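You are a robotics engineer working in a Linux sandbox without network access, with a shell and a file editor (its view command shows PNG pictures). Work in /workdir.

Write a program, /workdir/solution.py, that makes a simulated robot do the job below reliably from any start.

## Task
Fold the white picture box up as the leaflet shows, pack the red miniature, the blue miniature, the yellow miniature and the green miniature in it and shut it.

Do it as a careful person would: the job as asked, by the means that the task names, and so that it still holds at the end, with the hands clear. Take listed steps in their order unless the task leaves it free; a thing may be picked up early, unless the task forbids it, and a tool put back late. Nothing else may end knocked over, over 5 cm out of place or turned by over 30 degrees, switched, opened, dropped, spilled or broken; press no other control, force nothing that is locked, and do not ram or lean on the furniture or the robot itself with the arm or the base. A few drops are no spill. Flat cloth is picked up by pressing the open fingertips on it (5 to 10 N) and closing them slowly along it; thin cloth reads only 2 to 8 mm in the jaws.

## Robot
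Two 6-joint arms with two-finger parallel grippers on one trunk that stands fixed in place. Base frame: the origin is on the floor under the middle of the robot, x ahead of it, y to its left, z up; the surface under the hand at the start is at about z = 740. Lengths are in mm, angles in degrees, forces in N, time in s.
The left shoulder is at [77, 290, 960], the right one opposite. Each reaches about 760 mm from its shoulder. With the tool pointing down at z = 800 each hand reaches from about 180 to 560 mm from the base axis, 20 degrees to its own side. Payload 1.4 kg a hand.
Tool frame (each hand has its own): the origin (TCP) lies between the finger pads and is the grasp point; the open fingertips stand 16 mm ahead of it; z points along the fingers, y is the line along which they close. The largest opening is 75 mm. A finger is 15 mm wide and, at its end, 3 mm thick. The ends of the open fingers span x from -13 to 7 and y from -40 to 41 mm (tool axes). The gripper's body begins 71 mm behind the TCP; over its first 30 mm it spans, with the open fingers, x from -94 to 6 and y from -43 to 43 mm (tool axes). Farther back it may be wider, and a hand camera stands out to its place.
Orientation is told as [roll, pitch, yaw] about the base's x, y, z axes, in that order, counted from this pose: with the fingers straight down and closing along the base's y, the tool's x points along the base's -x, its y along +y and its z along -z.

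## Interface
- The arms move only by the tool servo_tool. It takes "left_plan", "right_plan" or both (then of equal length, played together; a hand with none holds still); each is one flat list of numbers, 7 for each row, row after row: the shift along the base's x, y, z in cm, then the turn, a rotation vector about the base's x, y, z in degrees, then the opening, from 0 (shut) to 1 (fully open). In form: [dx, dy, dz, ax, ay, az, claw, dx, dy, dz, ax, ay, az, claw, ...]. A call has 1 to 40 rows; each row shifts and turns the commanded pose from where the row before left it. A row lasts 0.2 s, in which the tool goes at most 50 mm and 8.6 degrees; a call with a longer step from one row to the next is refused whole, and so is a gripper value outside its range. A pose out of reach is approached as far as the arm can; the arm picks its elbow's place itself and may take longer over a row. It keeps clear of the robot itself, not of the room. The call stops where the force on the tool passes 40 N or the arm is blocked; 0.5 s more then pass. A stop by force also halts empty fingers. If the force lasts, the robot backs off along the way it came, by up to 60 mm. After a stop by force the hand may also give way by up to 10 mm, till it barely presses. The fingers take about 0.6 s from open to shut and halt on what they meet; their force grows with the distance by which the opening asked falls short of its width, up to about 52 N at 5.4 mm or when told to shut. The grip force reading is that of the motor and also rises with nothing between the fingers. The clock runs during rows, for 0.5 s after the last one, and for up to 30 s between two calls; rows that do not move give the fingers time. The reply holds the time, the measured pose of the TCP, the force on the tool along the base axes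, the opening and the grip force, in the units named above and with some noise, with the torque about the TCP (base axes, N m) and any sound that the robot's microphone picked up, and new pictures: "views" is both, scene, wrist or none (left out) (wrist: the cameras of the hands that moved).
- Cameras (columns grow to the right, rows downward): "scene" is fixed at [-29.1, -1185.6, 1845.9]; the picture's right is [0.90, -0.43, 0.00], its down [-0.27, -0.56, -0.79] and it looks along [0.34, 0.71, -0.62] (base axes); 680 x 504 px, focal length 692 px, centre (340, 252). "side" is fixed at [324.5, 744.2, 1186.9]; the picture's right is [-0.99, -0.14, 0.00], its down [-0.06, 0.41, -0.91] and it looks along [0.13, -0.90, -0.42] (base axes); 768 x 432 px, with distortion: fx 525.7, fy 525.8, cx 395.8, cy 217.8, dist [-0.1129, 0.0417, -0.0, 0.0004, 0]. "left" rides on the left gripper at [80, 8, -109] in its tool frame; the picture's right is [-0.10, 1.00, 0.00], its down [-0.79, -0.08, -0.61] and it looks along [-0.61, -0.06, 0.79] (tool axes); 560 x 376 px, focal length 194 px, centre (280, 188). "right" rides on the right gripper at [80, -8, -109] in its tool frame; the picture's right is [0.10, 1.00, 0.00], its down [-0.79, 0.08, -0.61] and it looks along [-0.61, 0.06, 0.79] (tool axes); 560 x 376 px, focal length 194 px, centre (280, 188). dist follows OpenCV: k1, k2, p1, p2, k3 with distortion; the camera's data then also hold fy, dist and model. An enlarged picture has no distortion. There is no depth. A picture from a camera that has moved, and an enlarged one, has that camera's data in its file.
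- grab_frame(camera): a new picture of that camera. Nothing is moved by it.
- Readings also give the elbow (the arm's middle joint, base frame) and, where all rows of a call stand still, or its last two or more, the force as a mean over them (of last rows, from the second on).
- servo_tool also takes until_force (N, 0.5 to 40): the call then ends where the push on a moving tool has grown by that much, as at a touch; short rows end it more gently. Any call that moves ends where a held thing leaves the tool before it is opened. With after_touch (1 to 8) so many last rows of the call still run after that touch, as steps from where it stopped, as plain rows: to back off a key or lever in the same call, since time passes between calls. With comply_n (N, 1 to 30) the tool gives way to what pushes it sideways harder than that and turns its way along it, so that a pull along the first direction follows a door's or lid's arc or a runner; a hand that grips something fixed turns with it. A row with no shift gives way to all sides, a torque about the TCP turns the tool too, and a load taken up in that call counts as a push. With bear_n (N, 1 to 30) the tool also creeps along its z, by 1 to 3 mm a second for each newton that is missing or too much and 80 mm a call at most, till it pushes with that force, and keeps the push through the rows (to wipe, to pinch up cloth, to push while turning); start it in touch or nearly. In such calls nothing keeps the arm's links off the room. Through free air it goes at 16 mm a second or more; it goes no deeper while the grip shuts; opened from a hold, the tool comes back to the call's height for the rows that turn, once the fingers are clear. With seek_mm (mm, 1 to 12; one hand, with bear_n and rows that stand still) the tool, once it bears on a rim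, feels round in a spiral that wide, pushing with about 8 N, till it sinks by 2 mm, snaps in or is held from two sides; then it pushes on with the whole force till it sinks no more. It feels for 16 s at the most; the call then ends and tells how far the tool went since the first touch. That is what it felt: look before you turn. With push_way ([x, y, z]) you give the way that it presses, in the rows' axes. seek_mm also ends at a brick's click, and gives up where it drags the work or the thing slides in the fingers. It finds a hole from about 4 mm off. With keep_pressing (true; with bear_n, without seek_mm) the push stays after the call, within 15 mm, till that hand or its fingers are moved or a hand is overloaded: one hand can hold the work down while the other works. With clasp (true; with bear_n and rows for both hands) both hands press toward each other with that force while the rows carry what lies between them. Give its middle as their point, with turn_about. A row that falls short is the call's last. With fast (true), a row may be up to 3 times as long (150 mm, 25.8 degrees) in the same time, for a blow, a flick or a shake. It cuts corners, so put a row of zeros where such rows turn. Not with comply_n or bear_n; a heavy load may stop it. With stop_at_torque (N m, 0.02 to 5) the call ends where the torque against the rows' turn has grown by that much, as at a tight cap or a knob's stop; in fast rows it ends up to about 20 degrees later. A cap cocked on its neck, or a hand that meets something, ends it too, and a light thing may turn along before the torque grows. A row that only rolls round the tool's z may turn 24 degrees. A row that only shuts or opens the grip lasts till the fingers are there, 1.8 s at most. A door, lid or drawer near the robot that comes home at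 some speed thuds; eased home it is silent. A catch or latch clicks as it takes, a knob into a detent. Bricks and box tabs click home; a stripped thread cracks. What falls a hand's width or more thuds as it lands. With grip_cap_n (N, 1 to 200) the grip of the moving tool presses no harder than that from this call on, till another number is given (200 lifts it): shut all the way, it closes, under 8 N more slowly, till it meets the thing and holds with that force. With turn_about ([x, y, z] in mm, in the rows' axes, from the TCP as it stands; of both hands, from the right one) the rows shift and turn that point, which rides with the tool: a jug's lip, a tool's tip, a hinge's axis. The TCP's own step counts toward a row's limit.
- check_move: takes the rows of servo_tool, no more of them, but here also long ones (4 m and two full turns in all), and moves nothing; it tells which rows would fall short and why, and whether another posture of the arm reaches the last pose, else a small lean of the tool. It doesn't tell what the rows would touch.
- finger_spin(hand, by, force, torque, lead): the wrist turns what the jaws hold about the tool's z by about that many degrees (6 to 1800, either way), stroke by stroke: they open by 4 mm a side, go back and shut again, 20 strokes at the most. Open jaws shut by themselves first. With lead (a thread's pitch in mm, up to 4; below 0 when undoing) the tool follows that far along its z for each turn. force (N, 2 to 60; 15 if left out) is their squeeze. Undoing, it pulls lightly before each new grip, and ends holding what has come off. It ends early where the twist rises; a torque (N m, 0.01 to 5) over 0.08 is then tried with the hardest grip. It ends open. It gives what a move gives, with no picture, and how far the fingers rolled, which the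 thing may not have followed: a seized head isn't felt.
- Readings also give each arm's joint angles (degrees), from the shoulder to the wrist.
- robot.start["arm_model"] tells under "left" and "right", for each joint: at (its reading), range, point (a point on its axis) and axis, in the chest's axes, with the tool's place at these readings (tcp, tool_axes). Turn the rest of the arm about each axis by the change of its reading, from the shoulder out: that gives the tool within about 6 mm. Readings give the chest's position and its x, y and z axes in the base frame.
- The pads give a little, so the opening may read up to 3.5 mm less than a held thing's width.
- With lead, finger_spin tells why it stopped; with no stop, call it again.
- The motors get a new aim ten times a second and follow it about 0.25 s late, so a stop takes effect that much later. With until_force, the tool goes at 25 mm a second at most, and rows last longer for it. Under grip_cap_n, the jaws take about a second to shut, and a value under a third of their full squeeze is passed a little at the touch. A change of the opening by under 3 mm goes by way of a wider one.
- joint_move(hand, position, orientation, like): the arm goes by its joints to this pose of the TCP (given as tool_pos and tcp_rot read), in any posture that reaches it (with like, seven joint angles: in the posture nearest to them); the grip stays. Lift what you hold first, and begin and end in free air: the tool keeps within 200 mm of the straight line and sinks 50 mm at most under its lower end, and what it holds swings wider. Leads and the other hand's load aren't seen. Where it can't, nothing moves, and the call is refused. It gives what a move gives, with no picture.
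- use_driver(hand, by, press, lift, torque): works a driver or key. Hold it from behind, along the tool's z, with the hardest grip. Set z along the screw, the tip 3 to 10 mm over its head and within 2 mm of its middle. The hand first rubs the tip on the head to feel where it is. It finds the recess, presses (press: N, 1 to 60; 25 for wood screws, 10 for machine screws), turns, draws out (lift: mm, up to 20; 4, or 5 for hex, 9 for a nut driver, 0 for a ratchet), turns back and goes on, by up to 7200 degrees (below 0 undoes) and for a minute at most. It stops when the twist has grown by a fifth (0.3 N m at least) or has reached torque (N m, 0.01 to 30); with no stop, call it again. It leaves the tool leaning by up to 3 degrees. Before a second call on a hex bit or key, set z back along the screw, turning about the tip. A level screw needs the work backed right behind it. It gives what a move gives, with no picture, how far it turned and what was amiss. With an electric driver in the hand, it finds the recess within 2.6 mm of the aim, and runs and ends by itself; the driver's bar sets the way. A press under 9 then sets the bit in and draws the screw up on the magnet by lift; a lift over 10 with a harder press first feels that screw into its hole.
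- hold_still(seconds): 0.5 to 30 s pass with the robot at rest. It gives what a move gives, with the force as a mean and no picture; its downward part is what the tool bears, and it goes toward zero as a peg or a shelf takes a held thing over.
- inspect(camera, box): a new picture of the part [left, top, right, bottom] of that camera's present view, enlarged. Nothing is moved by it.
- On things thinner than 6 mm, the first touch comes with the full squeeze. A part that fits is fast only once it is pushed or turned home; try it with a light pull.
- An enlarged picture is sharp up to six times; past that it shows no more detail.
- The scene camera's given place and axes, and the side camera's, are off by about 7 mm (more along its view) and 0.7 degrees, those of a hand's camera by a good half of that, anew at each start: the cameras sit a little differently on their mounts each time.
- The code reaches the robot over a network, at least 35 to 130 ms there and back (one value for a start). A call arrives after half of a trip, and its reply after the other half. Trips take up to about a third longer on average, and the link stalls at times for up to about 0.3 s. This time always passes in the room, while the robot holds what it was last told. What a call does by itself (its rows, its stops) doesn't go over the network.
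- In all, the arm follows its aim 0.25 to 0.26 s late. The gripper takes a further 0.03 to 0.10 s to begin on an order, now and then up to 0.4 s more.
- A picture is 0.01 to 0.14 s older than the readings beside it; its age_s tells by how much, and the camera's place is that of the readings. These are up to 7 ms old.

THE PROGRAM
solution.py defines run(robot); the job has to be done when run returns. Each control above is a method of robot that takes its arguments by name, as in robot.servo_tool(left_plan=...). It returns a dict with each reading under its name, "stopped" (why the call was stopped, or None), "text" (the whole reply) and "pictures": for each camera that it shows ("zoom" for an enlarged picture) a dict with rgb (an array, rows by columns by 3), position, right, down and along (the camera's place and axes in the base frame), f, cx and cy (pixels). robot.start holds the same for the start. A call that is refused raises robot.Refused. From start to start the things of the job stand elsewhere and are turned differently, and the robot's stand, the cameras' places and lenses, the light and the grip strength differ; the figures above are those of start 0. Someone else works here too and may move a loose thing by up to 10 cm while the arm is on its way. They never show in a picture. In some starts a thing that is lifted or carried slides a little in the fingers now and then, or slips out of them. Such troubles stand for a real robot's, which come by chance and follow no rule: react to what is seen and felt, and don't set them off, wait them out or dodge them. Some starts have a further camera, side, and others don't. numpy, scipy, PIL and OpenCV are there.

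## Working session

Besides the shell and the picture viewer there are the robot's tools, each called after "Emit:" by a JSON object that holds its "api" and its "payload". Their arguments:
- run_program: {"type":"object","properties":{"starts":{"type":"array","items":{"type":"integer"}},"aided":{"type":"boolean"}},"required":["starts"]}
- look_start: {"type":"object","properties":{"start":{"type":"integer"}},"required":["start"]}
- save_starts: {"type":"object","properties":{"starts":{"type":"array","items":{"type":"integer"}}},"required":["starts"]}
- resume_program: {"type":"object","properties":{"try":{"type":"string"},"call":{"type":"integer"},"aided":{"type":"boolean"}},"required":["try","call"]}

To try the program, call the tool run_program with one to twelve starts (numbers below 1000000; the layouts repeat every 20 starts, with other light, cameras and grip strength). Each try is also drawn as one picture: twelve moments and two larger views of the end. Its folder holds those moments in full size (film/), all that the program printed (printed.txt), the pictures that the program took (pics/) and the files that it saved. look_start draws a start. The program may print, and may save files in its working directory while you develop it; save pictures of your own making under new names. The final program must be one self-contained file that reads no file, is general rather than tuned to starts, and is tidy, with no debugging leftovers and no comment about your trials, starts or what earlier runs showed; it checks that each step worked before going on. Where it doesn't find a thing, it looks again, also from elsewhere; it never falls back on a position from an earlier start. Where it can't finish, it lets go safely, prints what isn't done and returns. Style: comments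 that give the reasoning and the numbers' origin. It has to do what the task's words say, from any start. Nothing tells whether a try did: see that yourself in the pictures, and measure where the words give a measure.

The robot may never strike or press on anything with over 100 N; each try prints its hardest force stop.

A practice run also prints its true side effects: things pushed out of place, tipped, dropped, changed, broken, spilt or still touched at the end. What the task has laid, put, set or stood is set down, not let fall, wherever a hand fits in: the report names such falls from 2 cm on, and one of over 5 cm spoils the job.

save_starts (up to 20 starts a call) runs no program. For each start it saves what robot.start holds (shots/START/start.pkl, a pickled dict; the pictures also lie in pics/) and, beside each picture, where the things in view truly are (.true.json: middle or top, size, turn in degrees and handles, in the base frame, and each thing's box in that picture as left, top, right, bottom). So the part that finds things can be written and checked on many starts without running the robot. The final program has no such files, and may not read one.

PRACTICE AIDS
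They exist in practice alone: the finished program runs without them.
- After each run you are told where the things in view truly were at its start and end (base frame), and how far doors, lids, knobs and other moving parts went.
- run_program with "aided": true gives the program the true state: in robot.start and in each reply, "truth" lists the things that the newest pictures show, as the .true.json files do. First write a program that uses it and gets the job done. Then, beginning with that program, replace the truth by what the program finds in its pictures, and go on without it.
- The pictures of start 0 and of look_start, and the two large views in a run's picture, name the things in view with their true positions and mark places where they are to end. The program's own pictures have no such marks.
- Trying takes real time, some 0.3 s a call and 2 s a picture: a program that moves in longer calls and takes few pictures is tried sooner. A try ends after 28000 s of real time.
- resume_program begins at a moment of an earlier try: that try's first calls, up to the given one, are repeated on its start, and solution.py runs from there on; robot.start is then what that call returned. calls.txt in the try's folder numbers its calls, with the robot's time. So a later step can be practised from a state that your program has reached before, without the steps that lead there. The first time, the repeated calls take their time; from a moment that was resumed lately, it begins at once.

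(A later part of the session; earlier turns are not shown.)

```bash
cd /workdir && sed -n 1,420p src/job.py
```

```text
CLEAR = 75.0
FRONT = ('front', 'top', 'inner')
HEEL = vec(6, 0, 16)
SLOTS = vec((39, -32), (-39, -32), (39, 32), (-39, 32))
REACH = {'side': 39.0, 'wing': 30.5, 'flap': 32.6, 'inner': 36.4}


class Trouble(Exception):
    pass


def sin(degrees):
    return np.sin(np.radians(degrees))


def cos(degrees):
    return np.cos(np.radians(degrees))


def sprung(angle):
    return max(0.0, 0.6 * (angle - 15))


class Pinch:
    def __init__(self, job, arm, name, along, lean):
        self.job, self.arm, self.name = job, arm, name
        i = BLANK.names.index(name)
        self.axis = BLANK.axis[i]
        self.out = np.cross(UP, self.axis)
        self.reach = REACH[name.rstrip('+-')]
        self.hinge = BLANK.pivot[i] + np.abs(self.axis) * along + UP * CARD / 2
        own = arm.own
        self.upright = turn(-own * lean, 0, 0) @ turn(0, 0, -own * 90) @ DOWN if self.out[0] else turn(0, -lean, 0) @ DOWN
        self.corner = -6 * np.sign(np.round(self.upright[2, 0], 3))
        self.inward = -np.sign(self.upright[:, 1] @ self.out)

    def R(self, roll):
        return self.job.heading() @ turn(self.axis * roll) @ self.upright

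    def anchor(self, opening):
        return vec(self.corner, self.inward * opening / 2, 16)

    def spot(self, inset, height=0.0):
        return self.job.place(*(self.hinge - self.out * inset + UP * height))

    def force(self, down):
        return vec(down / 4 * max(0, 1 - self.roll / 30) * (self.out[0] < 0), 0, -down)

    def aim(self, inset, opening, roll):
        self.inset, self.opening, self.wide, self.roll = inset, opening, opening, roll
        return self

    def straddle(self, angle, shift=0.0):
        inset = (-1.5 if angle < 16 else 3) + shift
        return self.aim(inset, inset + self.reach * cos(angle) + 6, -0.5)

    def target(self, height):
        return self.spot(self.inset, height), self.R(self.roll), self.anchor(self.opening)

    def land(self, down, both=False):
        self.arm.settle().to(*self.target(10), step=8).to(*self.target(0), step=3)
        self.foot = self.anchor(0 if both else self.opening)
        self.arm.to(point=self.foot, push=self.force(down))

    def ease(self):
        excess = np.linalg.norm(self.arm.force()) - 31
        if excess > 0:
            self.arm.to(point=self.foot, push=self.arm.push * (1 - excess / np.linalg.norm(self.arm.push)))

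    def bite(self, force, lift=0.0):
        arm = self.arm
        if not arm.wait(1, claw=arm.opening() - 5.5).go():
            return False
        for k in range(9):
            self.job.trace(arm)
            if arm.grip() > force:
                break
            if k > 2 and lift:
                self.opening = arm.opening()
                self.tilt(self.roll + lift, 1)
            if not arm.wait(1, claw=min(arm.claw - 1.05, arm.opening() - 2.2)).go():
                return False
        self.opening = arm.opening()
        return arm.grip() > 5

    def tilt(self, roll, step):
        self.roll = roll
        self.arm.to(R=self.R(roll), point=self.anchor(self.opening), push=self.arm.push, step=step)

    def twist(self, roll, down):
        self.roll = roll
        order = self.arm.claw - (1.05 if self.arm.grip() < 11 else 0)
        self.arm.to(*self.target(0), self.force(down), order, 2)

    def leave(self):
        self.arm.to(point=self.anchor(self.opening), push=-UP * 4, claw=self.wide + 4, step=3)
        self.arm.to(self.spot(5, 6), self.R(3), self.anchor(self.wide + 4), step=7)
        self.job.rise(self.arm)


class Job:
    def __init__(self, robot):
        self.robot, self.rig = robot, Rig(robot)
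        self.left, self.right = self.rig.left, self.rig.right
        self.eye = Tracker(self.rig)
        self.box = self.eye.box
        self.arms = self.left, self.right
        self.tints, self.minis, self.packed, self.board = {}, {}, {}, np.zeros((0, 2))

    def heading(self):
        return turn(0, 0, self.box[3])

    def place(self, *point):
        return self.box[:3] + self.heading() @ vec(*point)

    def angle(self, name):
        return self.eye.angles[BLANK.names.index(name)]

    def on(self, name, point, **angles):
        bent = [angles.get(n, a) for n, a in zip(BLANK.names, self.eye.angles)]
        R, t = BLANK.frames(self.box, bent)
        i = BLANK.names.index(name)
        return t[i] + R[i] @ vec(*point)

    def view(self, camera):
        return View(self.robot.grab_frame(camera=camera)['pictures'][camera], self.tints[camera])

    def doubt_lid(self, by=8):
        self.eye.expect(by, back=self.angle('back'), lid=self.angle('lid'))

    def look(self, *arms):
        eye = self.eye
        views = [self.view(arm.name) for arm in arms]
        shots = [eye.take(arm, view) for arm, view in zip(arms, views)]
        eye.loosen(3, 1.5)
        x, P = eye.x.copy(), eye.P.copy()
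        self.looked(shots, None)
        fits = []
        for guess in ('as known', 'lid moved', 'box moved'):
            eye.x[:], eye.P = x, P.copy()
            if guess == 'lid moved':
                self.doubt_lid(10)
            if guess == 'box moved':
                eye.relocate(*find_box([self.view('scene'), *views], eye.angles, self.box[[0, 1, 3]], (120, 120, 36)))
            score, *rest = eye.fit(shots)
            fits.append((score - 10 * len(fits), *rest))
            _, share, eye.x[:], eye.P = max(fits, key=lambda fit: fit[0])
            if share > GOOD:
                break
        for shot in shots:
            eye.aim(*shot)
        self.looked(shots, fits)
        if share < POOR:
            eye.x[:], eye.P = x, P
            raise Trouble('the box is not to be seen')
        return views

    def sight(self, *arms):
        before = self.box.copy()
        views = self.look(*arms)
        if (np.abs(self.box - before) > (15, 15, 15, 8)).any():
            raise Trouble('the box has moved')
        return views

    def overview(self, aside=0, ahead=None):
        x, pitch = (np.interp(ahead or self.box[0], (350, 580), span) for span in ((365, 430), (-7, -20)))
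        y = aside + (0 if ahead else np.clip(self.box[1] - 30, -30, 40))
        self.gather({arm: (vec(x, y + arm.own * 130, TABLE + 230), turn(0, pitch, 0) @ DOWN, SHUT_TIP, SPAN) for arm in self.arms})
        return self.look(*self.arms)

    def check(self, name, least):
        for aside in (0, 110):
            if self.eye.doubts()[BLANK.names.index(name)] > 6:
                self.let_go()
                self.overview(aside)
        if self.angle(name) < least:
            raise Trouble('the %s stands at %.0f degrees' % (name, self.angle(name)))

    def let_go(self):
        self.rig.go()
        for arm in self.arms:
            if arm.at()[2] < TABLE + CLEAR - 10 or arm.grip() > 5:
                arm.to(step=3).wait(1, claw=min(SPAN, arm.opening() + 22) if arm.opening() > 1 else 0)
                try:
                    p, R = arm.goal()
                    arm.to(p - R[:, 2] * 25, step=10)
                    self.rise(arm)
                except Unreachable:
                    pass
                arm.go()

    def rise(self, arm, height=CLEAR):
        p, R = arm.goal()
        tip = p + R @ SHUT_TIP
        if tip[2] < TABLE + height - 3:
            arm.to(vec(*tip[:2], TABLE + height), step=20)

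    def route(self, arm, place, R, point=SHUT_TIP, claw=None):
        claw = arm.claw if claw is None else claw
        card = np.vstack([dots @ R.T + t for dots, R, t in zip(BLANK.dots, *self.eye.frames())])
        route = Route(arm, self.right if arm is self.left else self.left, np.c_[card, np.zeros(len(card))], max(claw, arm.claw))
        path = route.find(arm.posture(place, R, point))
        self.routed(route, path)
        for q in path:
            arm.swing(q, arm.claw if len(path) > 1 and q is path[0] else claw)
        return arm

    def travel(self, arm, *target, **options):
        for _ in range(3):
            if self.route(arm, *target, **options).go():
                return
            arm.resync()
        raise Trouble('the %s arm is held up' % arm.name)

    def gather(self, targets):
        for arm in sorted(targets, key=lambda arm: arm.own * (arm.at() - targets[arm][0])[1]):
            self.travel(arm, *targets[arm])

    def park(self, arm):
        self.travel(arm, vec(330, arm.own * 360, TABLE + 235), DOWN, claw=SPAN)

    def locate(self):
        views = {name: View(self.robot.start['pictures'][name]) for name in ('scene', 'left', 'right')}
        for arm in self.arms:
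            self.eye.take(arm, views[arm.name])
        for name, view in views.items():
            view.tint = self.tints[name] = table_tint(view)
        self.box[2] = TABLE
        self.eye.relocate(*find_box(views.values(), self.eye.angles, vec(370, 50, 0), (150, 240, 48)))

    def calibrate(self):
        pictures = {self.left: [], self.right: []}
        views = ((40, 150, 150, -20, 0, -20), (90, 130, 110, -10, -20, -75), (60, 130, 100, -35, 0, 30))
        for ahead, aside, height, roll, pitch, yaw in views:
            for arm, own in ((self.left, 1), (self.right, -1)):
                place = vec(max(self.box[0] + ahead, 340), np.clip(self.box[1] - 60, -60, 60) + own * aside, TABLE + height)
                arm.swing(arm.posture(place, turn(roll * own, pitch, 0) @ turn(0, 0, yaw * own) @ DOWN), SPAN)
            self.rig.go()
            for arm, view in zip(pictures, self.look(*self.arms)):
                pictures[arm].append(view)
        for arm in pictures:
            self.eye.see_fingers(arm, pictures[arm])

    def stance(self, arm, lean, yaw):
        return self.heading() @ turn(-arm.own * lean, 0, 0) @ turn(0, 0, -arm.own * yaw) @ DOWN

    def press(self, spots, force, lean=15, opening=SPAN, square=True):
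        undo = np.eye(3) if square else self.heading().T
        self.gather({arm: (self.place(*spot, 16), undo @ self.stance(arm, lean, 90), HEEL, opening)
                     for arm, spot in spots.items()})
        self.sight(*spots)
        for arm, spot in spots.items():
            arm.settle().to(self.place(*spot, CARD), point=HEEL, step=3).to(point=HEEL, push=-UP * force)
        self.rig.go()

    def lift(self, arm):
        arm.to(step=3)
        self.rise(arm)

    def drag(self, goal):
        spots = {}
        for arm, y in ((self.left, 86), (self.right, -142)):
            spots[arm] = (-82 if self.place(-82, y, 0)[0] > 240 else 82, y)
        self.press(spots, 13, lean=18, opening=0, square=False)
        start = {arm: self.place(*spot, CARD) for arm, spot in spots.items()}
        ways = {arm: (goal[:3] + (*spot, CARD) - start[arm]) * 1.1 for arm, spot in spots.items()}
        extra = {arm: ways[arm] / max(4, np.linalg.norm(ways[arm])) * 6.5 for arm in spots}
        legs = int(max(np.linalg.norm(way) for way in ways.values()) / 60) + 1
        for share in [*(np.arange(1, legs + 1) / legs), 1, 1]:
            for arm in spots:
                arm.to(start[arm] + ways[arm] * share, point=HEEL, push=extra[arm] - UP * 13, step=10)
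            self.rig.go()
            for arm in spots:
                extra[arm] = np.clip(extra[arm] + arm.lack(HEEL) * (1, 1, 0), -12, 12)
        for arm in spots:
            arm.to(point=HEEL, push=-UP * 13)
            self.lift(arm)
            arm.wait(1, claw=SPAN)
        self.rig.go()
        self.box[:] = goal
        self.eye.loosen(8, 3)
        self.look(*self.arms)

    def handle(self, height, tipped=0, unfolded=0):
        angle = self.angle('side+') - unfolded
        tip = turn(0, -tipped, 0)
        point = vec(-91.5, 0, CARD / 2) + tip @ vec(183 + height * cos(angle), 65 + height * 0.6, height * sin(angle))
        return self.place(*point), self.heading() @ tip @ turn(0, 90 - angle, 0) @ turn(-33, 0, 0) @ turn(0, 0, -90) @ DOWN

    def take_handle(self):
        self.travel(self.left, *self.handle(55), claw=36)
        self.sight(self.left)
        self.left.settle().to(*self.handle(14), step=8).wait(1, claw=0).go()
        if self.left.opening() < 1:
            raise Trouble('the far side is not in the fingers')

    def leave_handle(self):
        self.left.to(*self.handle(14), step=8).wait(1, claw=30)
        self.rise(self.left)
        self.left.wait(1, claw=SPAN).go()
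        self.eye.loosen(5, 2)

    def carry(self, goal):
        self.park(self.right)
        self.take_handle()
        self.left.to(*self.handle(14, 3), step=8)
        self.box[:] = goal
        self.left.to(*self.handle(14, 3), step=12).go()
        self.left.insist(2)
        self.leave_handle()
        self.look(self.left)

    def prise(self):
        self.travel(self.left, *self.handle(55), claw=36)
        self.press({self.right: (-103, -62)}, 20, lean=23, opening=0)
        self.take_handle()
        way = [(tipped, tipped * 0.3) for tipped in range(5, 61, 5)]
        for tipped, unfolded in way:
            self.left.to(*self.handle(14, tipped, unfolded), push=turn(0, -tipped, 0) @ UP * min(2, tipped / 10))
        self.rig.hold(10)
        self.note('side- side+')
        for tipped, unfolded in way[-2:3:-1]:
            self.left.to(*self.handle(14, tipped, unfolded))
        self.lift(self.right.wait(len(self.left.rows)))
        self.rig.go()
        self.left.to(*self.handle(14, 10), step=8)
        self.leave_handle()
        self.eye.expect(12, **{'side-': 33})

    def room(self, y):
        R, t = BLANK.frames(vec(0, y, 0, 0), self.eye.angles)
        rim = BLANK.rim(R, t, vec(0, 0, 1000))[0]
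        level = np.abs(rim[:, 1:2] - self.board[:, 1]) < 10
        return (self.board[:, 0] - rim[:, :1])[level].min(initial=1000)

    def slide(self, x, y, margin):
        goal = vec(min(x, self.room(y) - margin - 3), y, self.box[2], 0)
        for tries in range(6):
            if (np.abs(goal - self.box) < (8 + 2 * tries, 25, 9, 4 + tries / 2)).all():
                return
            self.carry(goal) if self.angle('side+') > 65 else self.drag(goal)
        raise Trouble('the blank does not slide into place')

    def lever(self, shift, *hands):
        angle = self.angle(hands[0].name)
        catcher = hands[-1] if angle < 7 else None
        for hand in hands:
            hand.aim(13, hand.reach + 17, -3) if hand is catcher else hand.straddle(angle, shift)
        self.gather({hand.arm: (*hand.target(hand.reach * sin(angle) + 22), hand.opening) for hand in hands})
        self.sight(*[hand.arm for hand in hands])
        for hand in hands:
            hand.land(23, both=hand is catcher)
        good = self.rig.go()
        for hand in hands:
            self.trace(hand.arm, 1)
            hand.ease()
        good = good and self.rig.go()
        if good and catcher:
            good = catcher.bite(8.5)
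            catcher.tilt(3, 1.1)
            self.rig.go()
        for hand in hands:
            if good and hand is catcher:
                hand.arm.wait(1, claw=hand.opening + 7).go()
                hand.straddle(7, shift)
                hand.arm.to(step=3).to(*hand.target(14), claw=hand.opening, step=8, gradually=True).go()
                hand.land(23)
                self.rig.go()
                hand.ease()
                self.rig.go()
            good = good and hand.bite(12.5, 0.4)
        for roll in (5, 10, 16, 24, 32, 41, 50) if good else ():
            for hand in hands:
                hand.twist(roll, np.interp(roll + angle, (20, 50), (23, 10)))
            self.rig.go()
            if max(hand.arm.grip() for hand in hands) < 1:
                break
            if roll in (10, 50):
                self.probe(hands[0])
        else:
            self.rig.hold(5)
        for hand in hands:
            hand.leave()
        self.rig.go()
        self.eye.expect(12, **{hands[0].name: sprung(max(angle, 7) + hands[0].roll)})

    def overfold(self, hand):
        start, arm = self.angle(hand.name), hand.arm
        hand.aim(12, 12 + hand.reach * cos(start) + 8, 0)
        self.travel(arm, *hand.target(hand.reach * sin(start) + 15), hand.opening)
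        self.sight(arm)
        hand.land(12)
        arm.wait(1, claw=hand.opening - 8).go()
        for hand.roll, share in ((8, 0.7), (15, 0.5), (22, 0.35), (29, 0.2), (35, 0), (44, 0), (51, 0)):
            hand.opening = max(CARD, hand.wide * share)
            hand.inset = min(hand.inset, max(CARD, hand.opening / 3))
            arm.to(*hand.target(0), hand.force(10), hand.wide * share, 3, True).go()
        self.rig.hold(15)
        self.note(hand.name)
        folded = arm.opening() > 1
        arm.to(hand.spot(CARD), hand.R(20), hand.anchor(CARD), -UP * 4, step=4).go()
        arm.to(hand.spot(10, 2), hand.R(5), hand.anchor(30), claw=30, step=5)
        self.rise(arm)
        self.rig.go()
        self.eye.expect(4.5 if folded else 12, **{hand.name: 82 if folded else start})

    def crease(self, name):
        for shift in (0, 0, 2, -1, 3, 0, 2, -2, 4, 0, 2, -1):
            angle = self.angle(name)
            if angle > 74:
                return
            self.slide(338, 0, 24) if name == 'side+' else self.slide(362, 0, 2)
            if angle < 16 and name == 'side-':
                self.prise()
            elif angle < 16:
                self.lever(shift, Pinch(self, self.left, name, 72, 20), Pinch(self, self.right, name, -72, 22))
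            else:
                self.park(self.right)
```

```bash
cd /workdir && sed -n 420,720p src/job.py
```

```text
                self.park(self.right)
                hand = Pinch(self, self.left, name, 30, 20)
                self.lever(shift, hand) if angle < 33 else self.overfold(hand)
            self.look(self.left)
        self.check(name, 74)

    def fold_far_side(self):
        self.crease('side+')

    def fold_near_side(self):
        self.crease('side-')

    def sweep(self, arm, name, final):
        i = BLANK.names.index(name)
        side, end = np.sign(BLANK.outline[i][0, 0]), np.sign(BLANK.pivot[i, 1])
        R = self.stance(arm, 0, -55)
        if side > 0:
            R = turn(0, -10, 0) @ R
        def spot(angle, height=0):
            return self.on(name, (side * np.interp(angle, (-10, 25), (117, 108)), end * 126, -6), **{name: angle}) + UP * height
        start = self.angle(name) - 30
        self.eye.expect(6, **{name: self.angle(name)})
        self.travel(arm, spot(start, 45), R, claw=0)
        self.sight(arm)
        arm.settle().to(spot(start), step=8)
        for angle in np.arange(start + 12, final, 12):
            arm.to(spot(angle), step=8)
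        arm.to(spot(final)).go()
        arm.insist(3)
        self.rig.hold(10)
        arm.to(spot(120), step=8).to(spot(95), step=8).to(spot(70), step=8).to(spot(70, 50), step=15).go()
        self.eye.expect(10, **{name: 0.6 * final})
        self.look(arm)

    def tuck(self, arm, name, enough):
        final = 158 if name.endswith('+') else 153
        for _ in range(4):
            if self.angle(name) > enough:
                return
            self.sweep(arm, name, final)
            final = min(175, final + (92 - self.angle(name)) / 0.6)
        self.check(name, enough - 5)

    def doubt_sides(self):
        self.eye.expect(4.5, **{name: min(self.angle(name), 80) for name in ('side+', 'side-')})

    def fold_ears(self):
        self.slide(362, 0, 2)
        for arm, holder, y, pair, enough in ((self.left, self.right, -150, 'ear', 78), (self.right, self.left, 140, 'heel', 84)):
            if min(self.angle(pair + '+'), self.angle(pair + '-')) > enough:
                continue
            self.park(arm)
            self.doubt_sides()
            self.press({holder: (0, y)}, 20)
            for name in (pair + '+', pair + '-'):
                self.tuck(arm, name, enough)
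            self.lift(holder)
            self.rise(arm)
            self.rig.go()

    def wall_grip(self, arm, name, y, height, lean, angle=None):
        side, angle = 1 if name.endswith('+') else -1, angle or self.angle(name)
        return (self.on(name, (side * (91.5 + height), y - arm.own * (14 - height) * sin(lean), CARD / 2), **{name: angle}),
                self.heading() @ turn(0, side * (90 - angle), 0) @ self.heading().T @ self.stance(arm, lean, 90))

    def roll_pose(self, front, top, inner, tilt, opening=0):
        return (self.on('inner', (0, np.interp(front, (20, 70), (168, 165)), -1), front=front, top=top, inner=inner),
                self.heading() @ turn(-tilt, 0, 0) @ DOWN, vec(0, -opening / 2, 16))

    def raise_front(self):
        arm, holder = self.left, self.right
        front, top, inner = (self.angle(name) for name in FRONT)
        flat = front < 12
        front = 4 if flat else front - 6
        def pose(front, top, opening=0):
            return self.roll_pose(front, top, inner, np.interp(front + top + inner, (90, 155), (55, -6)), opening)
        def grip(height, angle=None):
            return self.wall_grip(holder, 'side-', -55, height, 32, angle)
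        back = self.heading() @ vec(0, 35, 0)
        place, R, point = pose(front, top)
        self.gather({arm: (place + back + UP * 25, R, point, 0), holder: (*grip(55), SHUT_TIP, 36)})
        self.sight(arm, holder)
        place = pose(front, top)[0]
        holder.settle().to(*grip(14), step=8).wait(1, claw=0)
        arm.settle().to(place + back, step=8).go()
        if holder.opening() < 1:
            raise Trouble('the near side is not in the fingers')
        if flat:
            holder.to(grip(14)[0] + UP * 25, turn(0, 4, 0) @ grip(14)[1], step=8).go()
        arm.to(place, step=8).go()
        holder.to(*grip(14), step=8).to(push=vec(2, 2, -22)).go()
        self.eye.expect(3, front=front + 2)
        self.look(holder)
        root = vec(0, 0, 30)
        held, origin = holder.at(root), self.box[:3].copy()
        way = [(angle, top) for angle in range(15, 91, 15) if angle > front]
        way += [(90, angle) for angle in (15, 30, 45, 60) if top < angle < 68 - inner]
        way += [(90, 68 - inner), (90, 68 - inner, 18)]
        extra = np.zeros(3)
        for stage in way:
            bent = sum(stage[:2]) + inner
            push = self.heading() @ vec(0, -sin(bent), cos(bent)) * np.interp(bent, (90, 115, 160), (2, 7, 8))
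            for _ in range(4):
                place, R, point = pose(*stage)
                arm.to(place, R, point, push + extra, -2 * point[1], 6, True).go()
                extra = np.clip(extra + arm.lack(point), -9, 9)
                self.box[:2] = (origin + holder.at(root) - held)[:2]
                if np.linalg.norm(arm.at(point) - place) < 5:
                    break
            if stage[0] == 75:
                holder.to(R=grip(14, 95)[1], point=root, push=holder.push, step=4).go()
            if len(stage) > 2 or bent == 135: self.note('front top inner ear+ ear- side+ side-')

    def bear_down(self, arm, place, R, point, force):
        for down in (force, force + 4, force + 8):
            arm.to(place, R, point, -UP * min(down, 26), -2 * point[1], 3, True).wait(3).go()
            if (arm.at(point) - place)[2] < 4:
                break
        return (arm.at(point) - place)[2] < 9

    def roll_inner(self):
        arm, holder = self.left, self.right
        self.bear_down(arm, *self.roll_pose(90, 90, 0, 0, 18), 22)
        self.note('front top inner ear+ ear- side+ side-')
        holder.to(step=4).wait(1, claw=24)
        arm.wait(15).go()
        self.rise(holder)
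        holder.to(holder.at() * (1, 1, 0) + (0, -70, TABLE + 90)).go()
        self.note('front top inner ear+ ear- side+ side-')
        inward = self.heading() @ vec(0, -1.5, -8)
        for top, tilt, opening in ((68, -7, 18), (68, -7, 43), (72, 14, 43), (78, 13, 34)):
            arm.to(*self.roll_pose(90, top, 8, tilt, opening), inward, opening, 4, True).go()
            if top > 70: self.note('front top inner ear+ ear- side+ side-')
        for opening, tilt, force in ((31, 9, 14), (27, 4, 12), (24, 0, 11), (21, 0, 10), (18, 0, 9), (15, 0, 8), (12, 0, 8), (9, 0, 8)):
            inner = np.degrees(np.arccos((opening - 9) / 23))
            if not self.bear_down(arm, *self.roll_pose(90, 90, inner, tilt, opening), force):
                self.note('front top inner ear+ ear- side+ side-')
                return False
            if opening in (31, 27): self.note('front top inner ear+ ear- side+ side-')
        arm.wait(4, claw=6).go()
        if arm.opening() < 7.3:
            return False
        for rock in (6, 12, -6, -12, 0):
            arm.to(self.place(0, 93.5, 14), self.heading() @ turn(rock, 0, 0) @ DOWN, push=-UP * 12, step=3).wait(4).go()
        self.note('front top inner ear+ ear- side+ side-')
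        arm.to(step=3).wait(3, claw=40)
        self.rise(arm)
        self.eye.expect(2, front=90, top=77, inner=103, **{'side+': 89, 'side-': 89, 'ear+': 90, 'ear-': 90})
        self.eye.loosen(5, 2)
        return True

    def seat(self):
        arm = self.left
        self.park(self.right)
        for x in (0, 40, -40):
            self.travel(arm, self.place(x, 91, 58), self.stance(arm, 0, 90), claw=0)
            self.sight(arm)
            arm.settle().to(self.place(x, 91, 44), step=4).to(push=-UP * 28).wait(10).go()
            self.note('front top inner side+')
            self.lift(arm)
            self.rig.go()
            if self.rig.clicks >= 2:
                return True
        return False

    def front_stands(self):
        return self.angle('front') > 78 and self.angle('top') + self.angle('inner') > 160

    def fold_front(self):
        if not self.front_stands():
            self.slide(362, 0, 2)
            self.rig.clicks = 0
            self.raise_front()
            if not self.roll_inner():
                self.eye.expect(10, front=53, top=54, inner=15)
                self.eye.loosen(8, 3)
                self.doubt_sides()
                raise Trouble('the inner wall does not roll over')
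        if not self.seat():
            self.eye.expect(10, **{name: self.angle(name) for name in FRONT})
            self.overview()
            if not self.front_stands() or self.angle('top') < 80:
                raise Trouble('the tabs are not in their slots')
        self.eye.expect(1, front=90, top=90, inner=90)

    def front_grip(self, height=16, tipped=0):
        tip = turn(-tipped, 0, 0)
        return self.place(*(vec(0, 98, 0) + tip @ vec(0, -5, height))), self.heading() @ tip @ DOWN

    def holds_front(self):
        return self.left.claw == 6.5 and 6.8 < self.left.opening() < 13

    def take_front(self):
        self.park(self.right)
        self.eye.expect(1, front=90, top=90, inner=90)
        self.travel(self.left, *self.front_grip(60), claw=36)
        self.sight(self.left)
        self.left.settle().to(*self.front_grip(), step=8).wait(1, claw=6.5).to(push=-UP * 14).go()
        if not self.holds_front():
            raise Trouble('the front wall is not in the fingers')

    def stands(self, x, y, yaw):
        return (np.abs(self.box[[0, 1, 3]] - (x, y, yaw)) < (12, 20, 7)).all()

    def hold_at(self, x, y, yaw, lifted=8):
        if not self.holds_front():
            self.take_front()
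        if self.stands(x, y, yaw):
            return
        self.left.to(*self.front_grip(16 + lifted, -1), step=8)
        self.box[[0, 1, 3]] = x, y, yaw
        self.left.to(*self.front_grip(16 + lifted, -1), step=8).to(*self.front_grip(), step=4).to(push=-UP * 14).go()
        self.eye.loosen(6, 3)
        self.look(self.left, self.right)
        if not self.holds_front():
            raise Trouble('the front wall has slipped from the fingers')

    def opened(self):
        return self.angle('back') + self.angle('lid')

    def lid_stands(self):
        return self.opened() > 47 and self.angle('back') > 25

    def raise_lid(self):
        arm, start = self.right, self.opened()
        def pose(bent):
            back = min(bent, 90)
            return (self.on('lid', (0, np.interp(bent, (30, 70), (-332, -295)), -2), back=back, lid=bent - back),
                    self.heading() @ turn(np.interp(bent, (55, 120), (55, 35)), 0, 0) @ DOWN)
        if self.lid_stands():
            return
        self.hold_at(360, 20, 0)
        under = max(1.5, start - 8)
        back = self.heading() @ vec(0, -45, 0)
        self.travel(arm, pose(under)[0] + back + UP * 20, pose(under)[1], claw=0)
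        self.sight(arm, self.left)
        place = pose(under)[0]
        arm.settle().to(place + back, step=8)
        if start < 10:
            self.left.to(*self.front_grip(16, 9), step=3).go()
        arm.to(place, step=8).go()
        self.left.to(*self.front_grip(), step=3).to(push=-UP * 14).go()
        for bent in np.arange(55, under + 3, -5)[::-1]:
            arm.to(*pose(bent), step=20)
        for y, z, force in ((-155, 47, 0), (-139, 53, 3), (-116, 58, 5), (-96, 59, 5)):
            arm.to(self.place(0, y, z), push=self.heading() @ vec(0, force, force / 5), step=8 if force else 20)
        self.rig.hold(10); self.note('back lid top', arm, 'scene')
        for bent in range(90, 126, 5):
            arm.to(*pose(bent), step=20)
        self.rig.hold(3)
        for bent in range(115, 40, -10):
            arm.to(*pose(bent), step=20)
        self.rig.go()
        self.eye.expect(8, back=44, lid=17)
        self.look_at_lid()
        if not self.lid_stands():
            raise Trouble('the lid does not stay up')

    def edge_grip(self, name, point, out, lean, **angles):
        bent = [angles.get(n, a) for n, a in zip(BLANK.names, self.eye.angles)]
        R, t = BLANK.frames(self.box, bent)
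        i = BLANK.names.index(name)
        z, x = vec(-out * sin(lean), cos(lean), 0), vec(-out * cos(lean), -sin(lean), 0)
        return t[i] + R[i] @ vec(*point, CARD / 2), R[i] @ np.c_[x, np.cross(z, x), z]

    def stand_back(self):
        self.travel(self.right, vec(380, -380, TABLE + 190), turn(25, -15, 0) @ DOWN)

    def grip_edge(self, pose, hover):
        self.travel(self.right, *pose(hover), claw=50)
        self.sight(self.right)
        self.right.settle().to(*pose(0), step=10).wait(1, claw=0).go()
        if self.right.opening() < 1:
            self.doubt_lid()
            raise Trouble('the edge of the lid is not in the fingers')

    def fold_wing(self, name):
        arm, side = self.right, 1 if name.endswith('+') else -1
        def pose(angle, off=0):
            return self.edge_grip(name, (side * (110 + off * sin(10)), -285 - off * cos(10)), side, 10, **{name: angle})
        start = self.angle(name)
        if start > 81:
            return
        self.raise_lid()
        self.hold_at(345, 65, -20)
        self.grip_edge(lambda off: pose(start, off), 50)
        for angle in np.arange(start + 10, 150, 7):
            arm.to(*pose(angle))
        arm.to(*pose(152)).go()
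        self.rig.hold(15)
        self.note('back lid flap ' + name, arm)
        folded = arm.opening() > 1
        for angle in range(145, 84, -10):
            arm.to(*pose(angle))
        arm.wait(1, claw=22).to(*pose(85, 55), step=15).go()
        self.eye.expect(2 if folded else 12, **{name: 86 if folded else 45})
        self.look_at_lid()
        self.check(name, 81)

    def look_at_lid(self):
        self.doubt_lid()
```

```bash
cd /workdir && sed -n 720,970p src/job.py; cat src/x.py; cat src/dev.py
```

```text
        self.doubt_lid()
        self.stand_back()
        self.look(self.right, self.left)

    def fold_near_wing(self):
        self.fold_wing('wing-')

    def fold_far_wing(self):
        self.fold_wing('wing+')

    def fold_flap(self):
        arm, start = self.right, self.angle('flap')
        def pose(angle, lowered=0, off=0):
            return self.edge_grip('flap', (-off * sin(35), -329 - off * cos(35)), 1, -35, flap=angle,
                                  back=self.angle('back') - lowered)
        if start > 52:
            return
        self.hold_at(335, 20, 20)
        self.grip_edge(lambda off: pose(start, 0, off), 55)
        low = max(0, self.opened() - 36)
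        for angle in np.arange(112, start + 4, -8)[::-1]:
            arm.to(*pose(angle, min(low, (angle - start) / 2)))
        self.rig.hold(10)
        self.note('back lid flap', arm)
        folded = arm.opening() > 1
        for angle in range(104, 63, -8):
            arm.to(*pose(angle, low * np.interp(angle, (64, 104), (0.5, 1))))
        arm.wait(1, claw=30).to(*pose(64, low / 2, 60), step=15).go()
        self.eye.expect(3 if folded else 12, flap=65 if folded else 30, back=self.angle('back') - low / 2)
        self.look_at_lid()
        self.check('flap', 52)

    def put_box(self, x, y):
        if not self.stands(x, y, 0):
            self.hold_at(x, y, 0, 2 if self.packed else 8)
        if self.holds_front():
            self.left.to(step=3).wait(1, claw=36)
            self.rise(self.left)
            self.rig.go()

    def note_mini(self, colour, pose):
        self.minis[colour] = pose
        local = self.heading().T @ (pose[:3] - self.box[:3])
        self.packed.pop(colour, None)
        if np.abs(local[:2]).max() < 80:
            self.packed[colour] = vec(*local[:2], (pose[3] - self.box[3] + 90) % 180 - 90)

    def survey(self):
        missing = set(CHROMA)
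        stations = [(0, 580), (0, None), (110, 580), (-110, 580)]
        for station in stations[1::-1] + stations[2:] if self.packed else stations:
            views = self.overview(*station)
            for colour in list(missing):
                found = [(np.linalg.norm(pose[:3] - view.eye), pose) for view in views
                         for pose in [self.find_mini(view, colour)] if pose is not None]
                if found:
                    self.note_mini(colour, min(found, key=lambda entry: entry[0])[1])
                    missing.remove(colour)
            if not missing:
                return
        for colour in missing - set(self.packed):
            raise Trouble('the %s miniature is not to be seen' % colour)

    def find_board(self):
        self.survey()
        poses = np.array(list(self.minis.values()))
        heading = turn(0, 0, np.median(poses[:, 3]))[:2, :2]
        self.board = np.array([pose[:2] + heading @ (-42.5, y) for pose in poses for y in range(-45, 46, 5)])
        self.row = np.median(poses, 0)

    def find_mini(self, view, colour, floor=BOARD_TOP):
        return find_mini(view, colour, self.eye.frames(), floor)

    def mini_grip(self, pose, tilt, height=0):
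        heading = turn(0, 0, pose[3])
        return pose[:3] + heading @ vec(-5 - 0.3 * height, 0, 2 + 6 * sin(tilt) + height), heading @ turn(0, -tilt, 0) @ DOWN

    def reach_for(self, pose, slot):
        poses = pose, vec(*self.place(*slot, CARD), self.box[3])
        for spare in (15, 4):
            for tilt in range(6, 40, 3):
                for arm in sorted(self.arms, key=lambda arm: -arm.own * pose[1]):
                    try:
                        if min(arm.chain.room(arm.posture(*self.mini_grip(end + (ahead, 0, 0, 0), tilt, height)))
                               for end in poses for height in (0, 70) for ahead in (0, spare)) > 3:
                            return arm, tilt
                    except Unreachable:
                        pass
        raise Trouble('a miniature is out of reach')

    def pick(self, colour, slot):
        for _ in range(3):
            known = self.minis[colour]
            arm, tilt = self.reach_for(known, slot)
            self.park(self.right if arm is self.left else self.left)
            self.chose(arm, tilt, known)
            self.travel(arm, *self.mini_grip(known, tilt, 50), claw=SPAN)
            pose = self.find_mini(self.look(arm)[0], colour)
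            if pose is None:
                break
            self.minis[colour] = pose
            if np.abs(pose - known).max() < 12:
                arm.settle().to(*self.mini_grip(pose, tilt, 18), step=10).go()
                arm.settle().to(*self.mini_grip(pose, tilt), step=5).wait(1, claw=44).go()
                p, R = arm.pose()
                arm.to(*self.mini_grip(pose, tilt, 58), step=10).go()
                return arm, tilt, R.T @ (pose[:3] - p) * (1, 0, 1)
        raise Trouble('the %s miniature has moved' % colour)

    def free_slot(self):
        def space(slot):
            return min((np.max(np.abs(slot - other[:2]) / (70, 64)) for other in self.packed.values()), default=2)
        return max(SLOTS, key=lambda slot: min(space(slot), 0.95))

    def stow(self, colour):
        slot = self.free_slot()
        arm, tilt, foot = self.pick(colour, slot)
        def over(height):
            return self.place(*slot, CARD + height), self.heading() @ turn(0, -tilt, 0) @ DOWN, foot
        def held():
            if not 45 < arm.opening() < 56:
                raise Trouble('the %s miniature is not in the fingers' % colour)
        for _ in range(3):
            held()
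            before = self.box.copy()
            self.travel(arm, *over(60))
            view, = self.look(arm)
            if np.abs(self.box - before).max() < 12:
                break
        held()
        p, R = arm.pose()
        seen = self.find_mini(view, colour, arm.at(foot)[2])
        if seen is not None:
            self.in_hand(R.T @ (seen[:3] - p) - foot)
            foot = R.T @ (seen[:3] - p) * (1, 0, 1)
        arm.settle().to(*over(20), step=8).go()
        arm.settle().to(*over(0), step=3).to(point=foot, push=-UP * 3).go()
        self.note('', arm)
        arm.wait(2, claw=58).to(*over(70), step=10).go()
        self.packed[colour] = vec(*slot, 0)
        self.stowed(colour)

    def pack(self):
        x = max(360, self.row[0] - 172)
        self.put_box(x, np.clip(self.row[1] - 15, max(-80, x - 450), 120))
        self.survey()
        for colour in CHROMA:
            if colour not in self.packed:
                self.stow(colour)
        self.survey()
        if len(self.packed) < len(CHROMA):
            raise Trouble('a miniature lies outside the box')

    def shut(self):
        arm, horn = self.right, self.left
        def pose(bent):
            back = min(bent, 90)
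            return (self.on('lid', (0, np.interp(bent, (55, 110), (-305, -235)), -2), back=back, lid=bent - back),
                    self.heading() @ turn(np.interp(bent, (55, 165), (55, 28)), 0, 0) @ DOWN)
        corner = vec(0, -17, 7)
        def guide(tilt, height=0, drawn=0):
            R = self.heading() @ turn(-tilt, 0, 0) @ DOWN
            return self.place(0, 88.2, 42 + height) - R[:, 2] * drawn, R, corner
        def press(bent, force):
            arm.to(*pose(bent), push=self.heading() @ vec(0, sin(bent), cos(bent)) * force, step=5)
        self.put_box(np.clip(self.box[0], 350, 375), np.clip(self.box[1], 0, 40))
        start = self.opened()
        self.travel(horn, *guide(52, 20), claw=34)
        self.travel(arm, self.on('lid', (0, np.interp(start, (55, 110), (-305, -235)), -30)), pose(start)[1], claw=0)
        self.sight(horn, arm)
        horn.settle().to(*guide(52), step=3).to(point=corner, push=-UP * 3).go()
        for bent in np.arange(start - 10, 135, 6):
            arm.to(*pose(bent), step=15)
        for bent in (140, 148, 155, 160, 164):
            press(bent, 2.5)
        smooth = self.rig.go()
        self.note('back lid flap wing+ wing-', arm)
        if smooth:
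            for tilt, force in ((44, 3), (36, 2), (28, 1), (15, 0)):
                horn.to(*guide(tilt), -UP * force, step=3)
            self.rig.go()
            for bent, force in ((167, 5), (170, 7), (172, 9), (174, 10)):
                press(bent, force)
            smooth = self.rig.go()
            self.note('back lid flap', arm)
        horn.to(*guide(22), step=3).to(*guide(24, 0, 30), step=4).to(*guide(35, 20, 70), step=15).go()
        if smooth:
            press(180, 15)
            smooth = arm.wait(10).go() and 32 < arm.at()[2] - TABLE < 46
            self.note('back lid flap wing+ wing-', arm)
        arm.to(step=3)
        self.rise(arm, 150 if smooth else 260)
        self.rig.go()
        if smooth:
            self.eye.expect(4.5, back=87, lid=93)
            self.eye.expect(2, flap=85)
        else:
            self.eye.expect(10, back=45, lid=40)
        self.overview()
        if self.opened() < 165:
            self.eye.expect(8, flap=60)
            raise Trouble('the lid does not stay shut')

    def attempt(self, step):
        for tries in range(6):
            try:
                if tries:
                    self.let_go()
                    self.overview()
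                step()
                return self.rig.go() or True
            except (Trouble, Unreachable) as trouble:
                self.troubled(trouble)
        return False

    def troubled(self, trouble):
        print(trouble)

    def chose(self, *a):
        pass

    def in_hand(self, off):
        pass

    def looked(self, shots, quality):
        pass

    def stowed(self, colour):
        pass

    def routed(self, route, path):
        pass

    def note(self, name, arm=None, cam=None):
        pass

    def shot(self, *a):
        pass

    def probe(self, hand):
        pass

    def trace(self, arm, force=0):
        pass


STEPS = ['locate', 'calibrate', 'find_board', 'fold_far_side', 'fold_near_side', 'fold_ears', 'fold_front', 'raise_lid', 'fold_near_wing', 'fold_far_wing', 'fold_flap', 'pack', 'shut']

def _tour(s):
    for x in (290,350,400,450):
        for y in (-100,0,200):
            s.box[:2]=x,y
            for aside in (0,110,-110):
                for ahead in (None,580):
                    try: s.overview(aside,ahead)
                    except Unreachable as e: log('TROUBLE',x,y,aside,ahead,e)
Dev.tour=_tour


import pickle,builtins,os,traceback
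DRY=os.getcwd().startswith('/tmp/dry')
NOTES=True; MAXBAD=5; import time
LOG=open('log.txt','w')
def log(*a): builtins.print(*a,file=LOG,flush=True)
def f1(v,f='%.1f'): return '('+' '.join(f%x for x in np.ravel(v))+')'
TN={'left side':'side+','right side':'side-','left front ear':'ear+','right front ear':'ear-','left back ear':'heel+','right back ear':'heel-','front wall':'front','wall top':'top','inner wall':'inner','back wall':'back','lid':'lid','left lid wing':'wing+','right lid wing':'wing-','lid flap':'flap'}
def tr(r): return {t['name'].replace('white picture box','').strip():t for t in r.get('truth',[])}
def tangs(r): return {TN[k]:v['now'] for k,v in tr(r).items() if 'now' in v and k in TN}
def save(n,rgb): cv2.imwrite(n+'.jpg',rgb[...,::-1],[cv2.IMWRITE_JPEG_QUALITY,92])
def draw(v,R,t):
    im=v.rgb.copy(); keep,P,sl,miss,w,_=v.edges(R,t,1)
    for u,ww in zip(v.project(P),w): cv2.circle(im,tuple(int(x) for x in np.round(u)),1,(255,0,0) if ww<.4 else (0,0,255),-1)
    return im
class Spy:
    def __init__(s,robot,start,n): s.r,s.start,s.n,s.Refused=robot,start,n,robot.Refused; s.fresh={}; s.truth={}; s.box=None; s.things={}
    def __getattr__(s,k):
        def call(**a):
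            r=getattr(s.r,k)(**a); s.n+=1; s.truth.update(tangs(r)); s.fresh.update(tangs(r)); s.things.update(tr(r))
            if '' in tr(r): t=tr(r)['']; s.box=vec(*t['centre'],(t['yaw']+360)%360-180,t['tilt'])
            for l in r['text'].split('\n'):
                if l and not l.startswith(('time','left_','right_','chest','left joints','right joints','stops so far')) and k in('servo_tool','hold_still') and not DRY: log('  >>',s.n,l.replace('stopped in ','').replace('; the commanded pose is now the measured one','').replace('out of reach, approached as far as the arm can','OOR')[:130])
            return r
        return call
class Dev(Job):
    n=0; rec=[]
    def local(s,P): return s.heading().T@(P-s.box[:3])
    def look(s,*arms):
        if DRY: s.eye.P[range(4,19),range(4,19)]=1; return [View(s.robot.start['pictures'][a.name]) for a in arms]
        s.robot.fresh={}
        return Job.look(s,*arms)
    def looked(s,shots,fits):
        e=s.eye
        if fits is None:
            s.before=e.x.copy(),e.P.copy(),[e.seen_at[a] for a in(s.left,s.right)]
            return
        T=s.robot.fresh; bad={k:s.angle(k)-v for k,v in T.items() if abs(s.angle(k)-v)>4.5}
        off=s.box[[0,1,3]]-s.robot.box[[0,1,3]]; jump=s.off is None or np.abs(off-s.off).max()>4; s.off=off
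        s.rec.append(dict(shots=[(v.rgb,v.free,a.name,qq,a.slip.copy(),v.f,v.centre) for v,a,qq in shots],before=s.before,x=e.x.copy(),truth=dict(T),box=s.robot.box,things=dict(s.robot.things),n=s.n,tints=s.tints))
        for v,a,_ in shots: save('v%03d'%s.n,draw(v,*e.frames())); s.n+=1
        new={k:v for k,v in T.items() if abs(v-s.last.get(k,0))>3.5}; s.last.update(new)
        log('v%03d'%(s.n-1),'#%d'%s.robot.n,''.join(a.name[0] for _,a,_ in shots),'/'.join('%.2f'%f[1] for f in fits),f1(s.box[[0,1,3]],'%.0f'),('off'+f1(off,'%.0f'))*int(jump),' '.join('%s=%.0f'%kv for kv in new.items()),'ERR '*bool(bad)+' '.join('%s%+.0f'%kv for kv in bad.items()))
    def tmini(s,colour):
        t=s.robot.things[colour+' miniature']; return vec(*t['centre'][:2],t['centre'][2]-8,t['yaw']%180-90)
    def find_mini(s,view,colour,floor=BOARD_TOP):
        if DRY: return None if floor!=BOARD_TOP else vec(*s.place(*s.packed[colour][:2],3),0) if colour in s.packed else s.tmini(colour)
        p=Job.find_mini(s,view,colour,floor); builtins.print(' '+colour[0]+('-' if p is None else f1((p-s.tmini(colour))[[0,1,3]]-(*s.off[:2],0),'%.0f')),end='',file=LOG); return p
    def chose(s,arm,tilt,p): log('  PICK',arm.name,tilt,f1(p[:2],'%.0f'))
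    def in_hand(s,off): log(' in hand',f1(off,'%.0f'))
    def stowed(s,colour):
        if DRY: return
        s.robot.inspect(camera='side',box=[20,20,660,420])
        t=s.tmini(colour); b=s.robot.box
        log('     in box',f1(turn(0,0,-b[3])@(t[:3]-vec(*b[:2],740)),'%.0f'),'%.0f'%(t[3]-b[3]))
    def troubled(s,e):
        log('TROUBLE #%d'%s.robot.n,repr(e),[f.name for f in traceback.extract_tb(e.__traceback__)[1:5]]); s.bad=getattr(s,'bad',0)+1
        pickle.dump(s.state(),open('ck_t%d.pkl'%s.robot.n,'wb'))
        if s.bad>MAXBAD: raise RuntimeError('enough')
    def note(s,name,arm=None,cam='side'):
        arm=arm or s.left
        s.robot.fresh={}; R=s.rig.reply
        if name and NOTES: s.robot.inspect(camera=cam,box=[20,20,660,420])
        p,Rr=arm.pose(); gp,gR=arm.goal()
        log('   ',' '.join('%s=%.0f%s'%(n,s.robot.truth.get(n,-99),'?'*(n not in s.robot.fresh)) for n in name.split()),'o%.1f g%.0f'%(arm.opening(),arm.grip()),'e',f1(s.heading().T@(p+Rr@SHUT_TIP-gp-gR@SHUT_TIP),'%.0f'),'F',f1(R[arm.name+'_force'],'%.0f'))
    def routed(s,route,path):
        if route.most<0: log('ROUTE',route.arm.name,'%.0f'%route.most,len(path),[f.line[:60] for f in traceback.extract_stack()[-5:-2]][-2:])
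    def trace(s,arm,force=0): DRY or builtins.print(' F'+f1(arm.force(),'%.0f') if force else ' %s%.0f/g%.0f'%(arm.name[0],arm.opening(),arm.grip()),file=LOG,end='')
    def probe(s,hand,tag=''): s.note(hand.name,hand.arm)
    def shot(s,cam='scene',at=(0,0,20),w=110):
        if DRY: return
        if cam in('left','right'): box=[100,20,460,300]
        else:
            u=View(s.robot.start['pictures'][cam]).project(s.place(*at)); box=[int(max(0,u[0]-w)),int(max(0,u[1]-w*.7)),int(u[0]+w),int(u[1]+w*.7)]
        r=s.robot.inspect(camera=cam,box=box); save('v%03d'%s.n,r['pictures']['zoom']['rgb']); log('v%03d'%s.n,'zoom',cam); s.n+=1
    def state(s):
        e=s.eye
        return dict(start=s.robot.start,n=s.robot.n,truth=s.robot.truth,tbox=s.robot.box,things=s.robot.things,reply={k:v for k,v in s.rig.reply.items() if k!='pictures'},x=e.x,P=e.P,seen=[e.seen_at[a] for a in(s.left,s.right)],
            arms=[{k:getattr(a,k) for k in('command','q','push','claw','slip','rows')} for a in(s.left,s.right)],job={k:v for k,v in s.__dict__.items() if k not in('robot','rig','left','right','arms','eye','box','n','last','before')})
    def restore(s,c):
        e=s.eye; e.x[:]=c['x']; e.P[:]=c['P']; s.rig.reply=c['reply']; s.robot.truth,s.robot.box,s.robot.things=c['truth'],c['tbox'],c['things']; s.__dict__.update(c['job'])
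        for a,q,d in zip((s.left,s.right),c['seen'],c['arms']): e.seen_at[a]=q; a.__dict__.update(d)
WORST={}; GAP=45; JOB=[]
def planned(rig,arm,q,aim):
    if not DRY: return
    o=rig.left if arm is rig.right else rig.right; b=arm.chain.balls(q,arm.claw); c=arm.chain.balls(aim,arm.claw)[:20]; c=c[c[:,2]-c[:,3]<880]
    where=tuple(f.name for f in traceback.extract_stack() if f.filename.endswith('solution.py') and f.name not in('planned','add','to','swing','run','travel','rise','route','attempt','gather','<lambda>'))
    card=np.vstack([d@R.T+t for d,R,t in zip(BLANK.dots,*JOB[0].eye.frames())]); card=np.c_[card,np.zeros(len(card))]
    for k,v,lim in(('armcard',gap(b[12:],card),5),('gap',gap(b,o.chain.balls(o.q,o.claw)),GAP),('stand',(c[:,0]-c[:,3]).min(initial=999),160)):
        if v<lim and v<WORST.get((k,arm.name,where),999): WORST[k,arm.name,where]=v
Rig.planned=planned
def run(robot):
    c=pickle.load(open(RESUME,'rb')) if RESUME else None; t0=time.time()
    if DRY and c: robot.r.update(c['reply'])
    spy=Spy(robot,c['start'] if c else robot.start,c['n'] if c else 0); s=Dev(spy); s.off=None; s.last={}; JOB.append(s)
    spy.things.update(tr(spy.start))
    if c: s.restore(c); s.bad=0; s.rig.clicks=0
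    try:
        for step in TODO or STEPS:
            log('==',step,'#%d'%spy.n,time.strftime('%H:%M:%S'),'t=%.0f'%s.rig.reply['time']); pickle.dump(s.state(),open('ck_%s.pkl'%step,'wb'))
            if not s.attempt(getattr(s,step)): log('GAVE UP'); break
        pickle.dump(s.state(),open('ck_end.pkl','wb'))
    except Exception as e: log('CRASH',repr(e)); [log('  at',f.name,f.line[:90]) for f in traceback.extract_tb(e.__traceback__)[-3:]]
    for k,v in WORST.items(): log('WARN',k,'%.0f'%v)
    log('== end #%d'%spy.n,time.strftime('%H:%M:%S')); pickle.dump(s.rec,open('rec.pkl','wb'))
```

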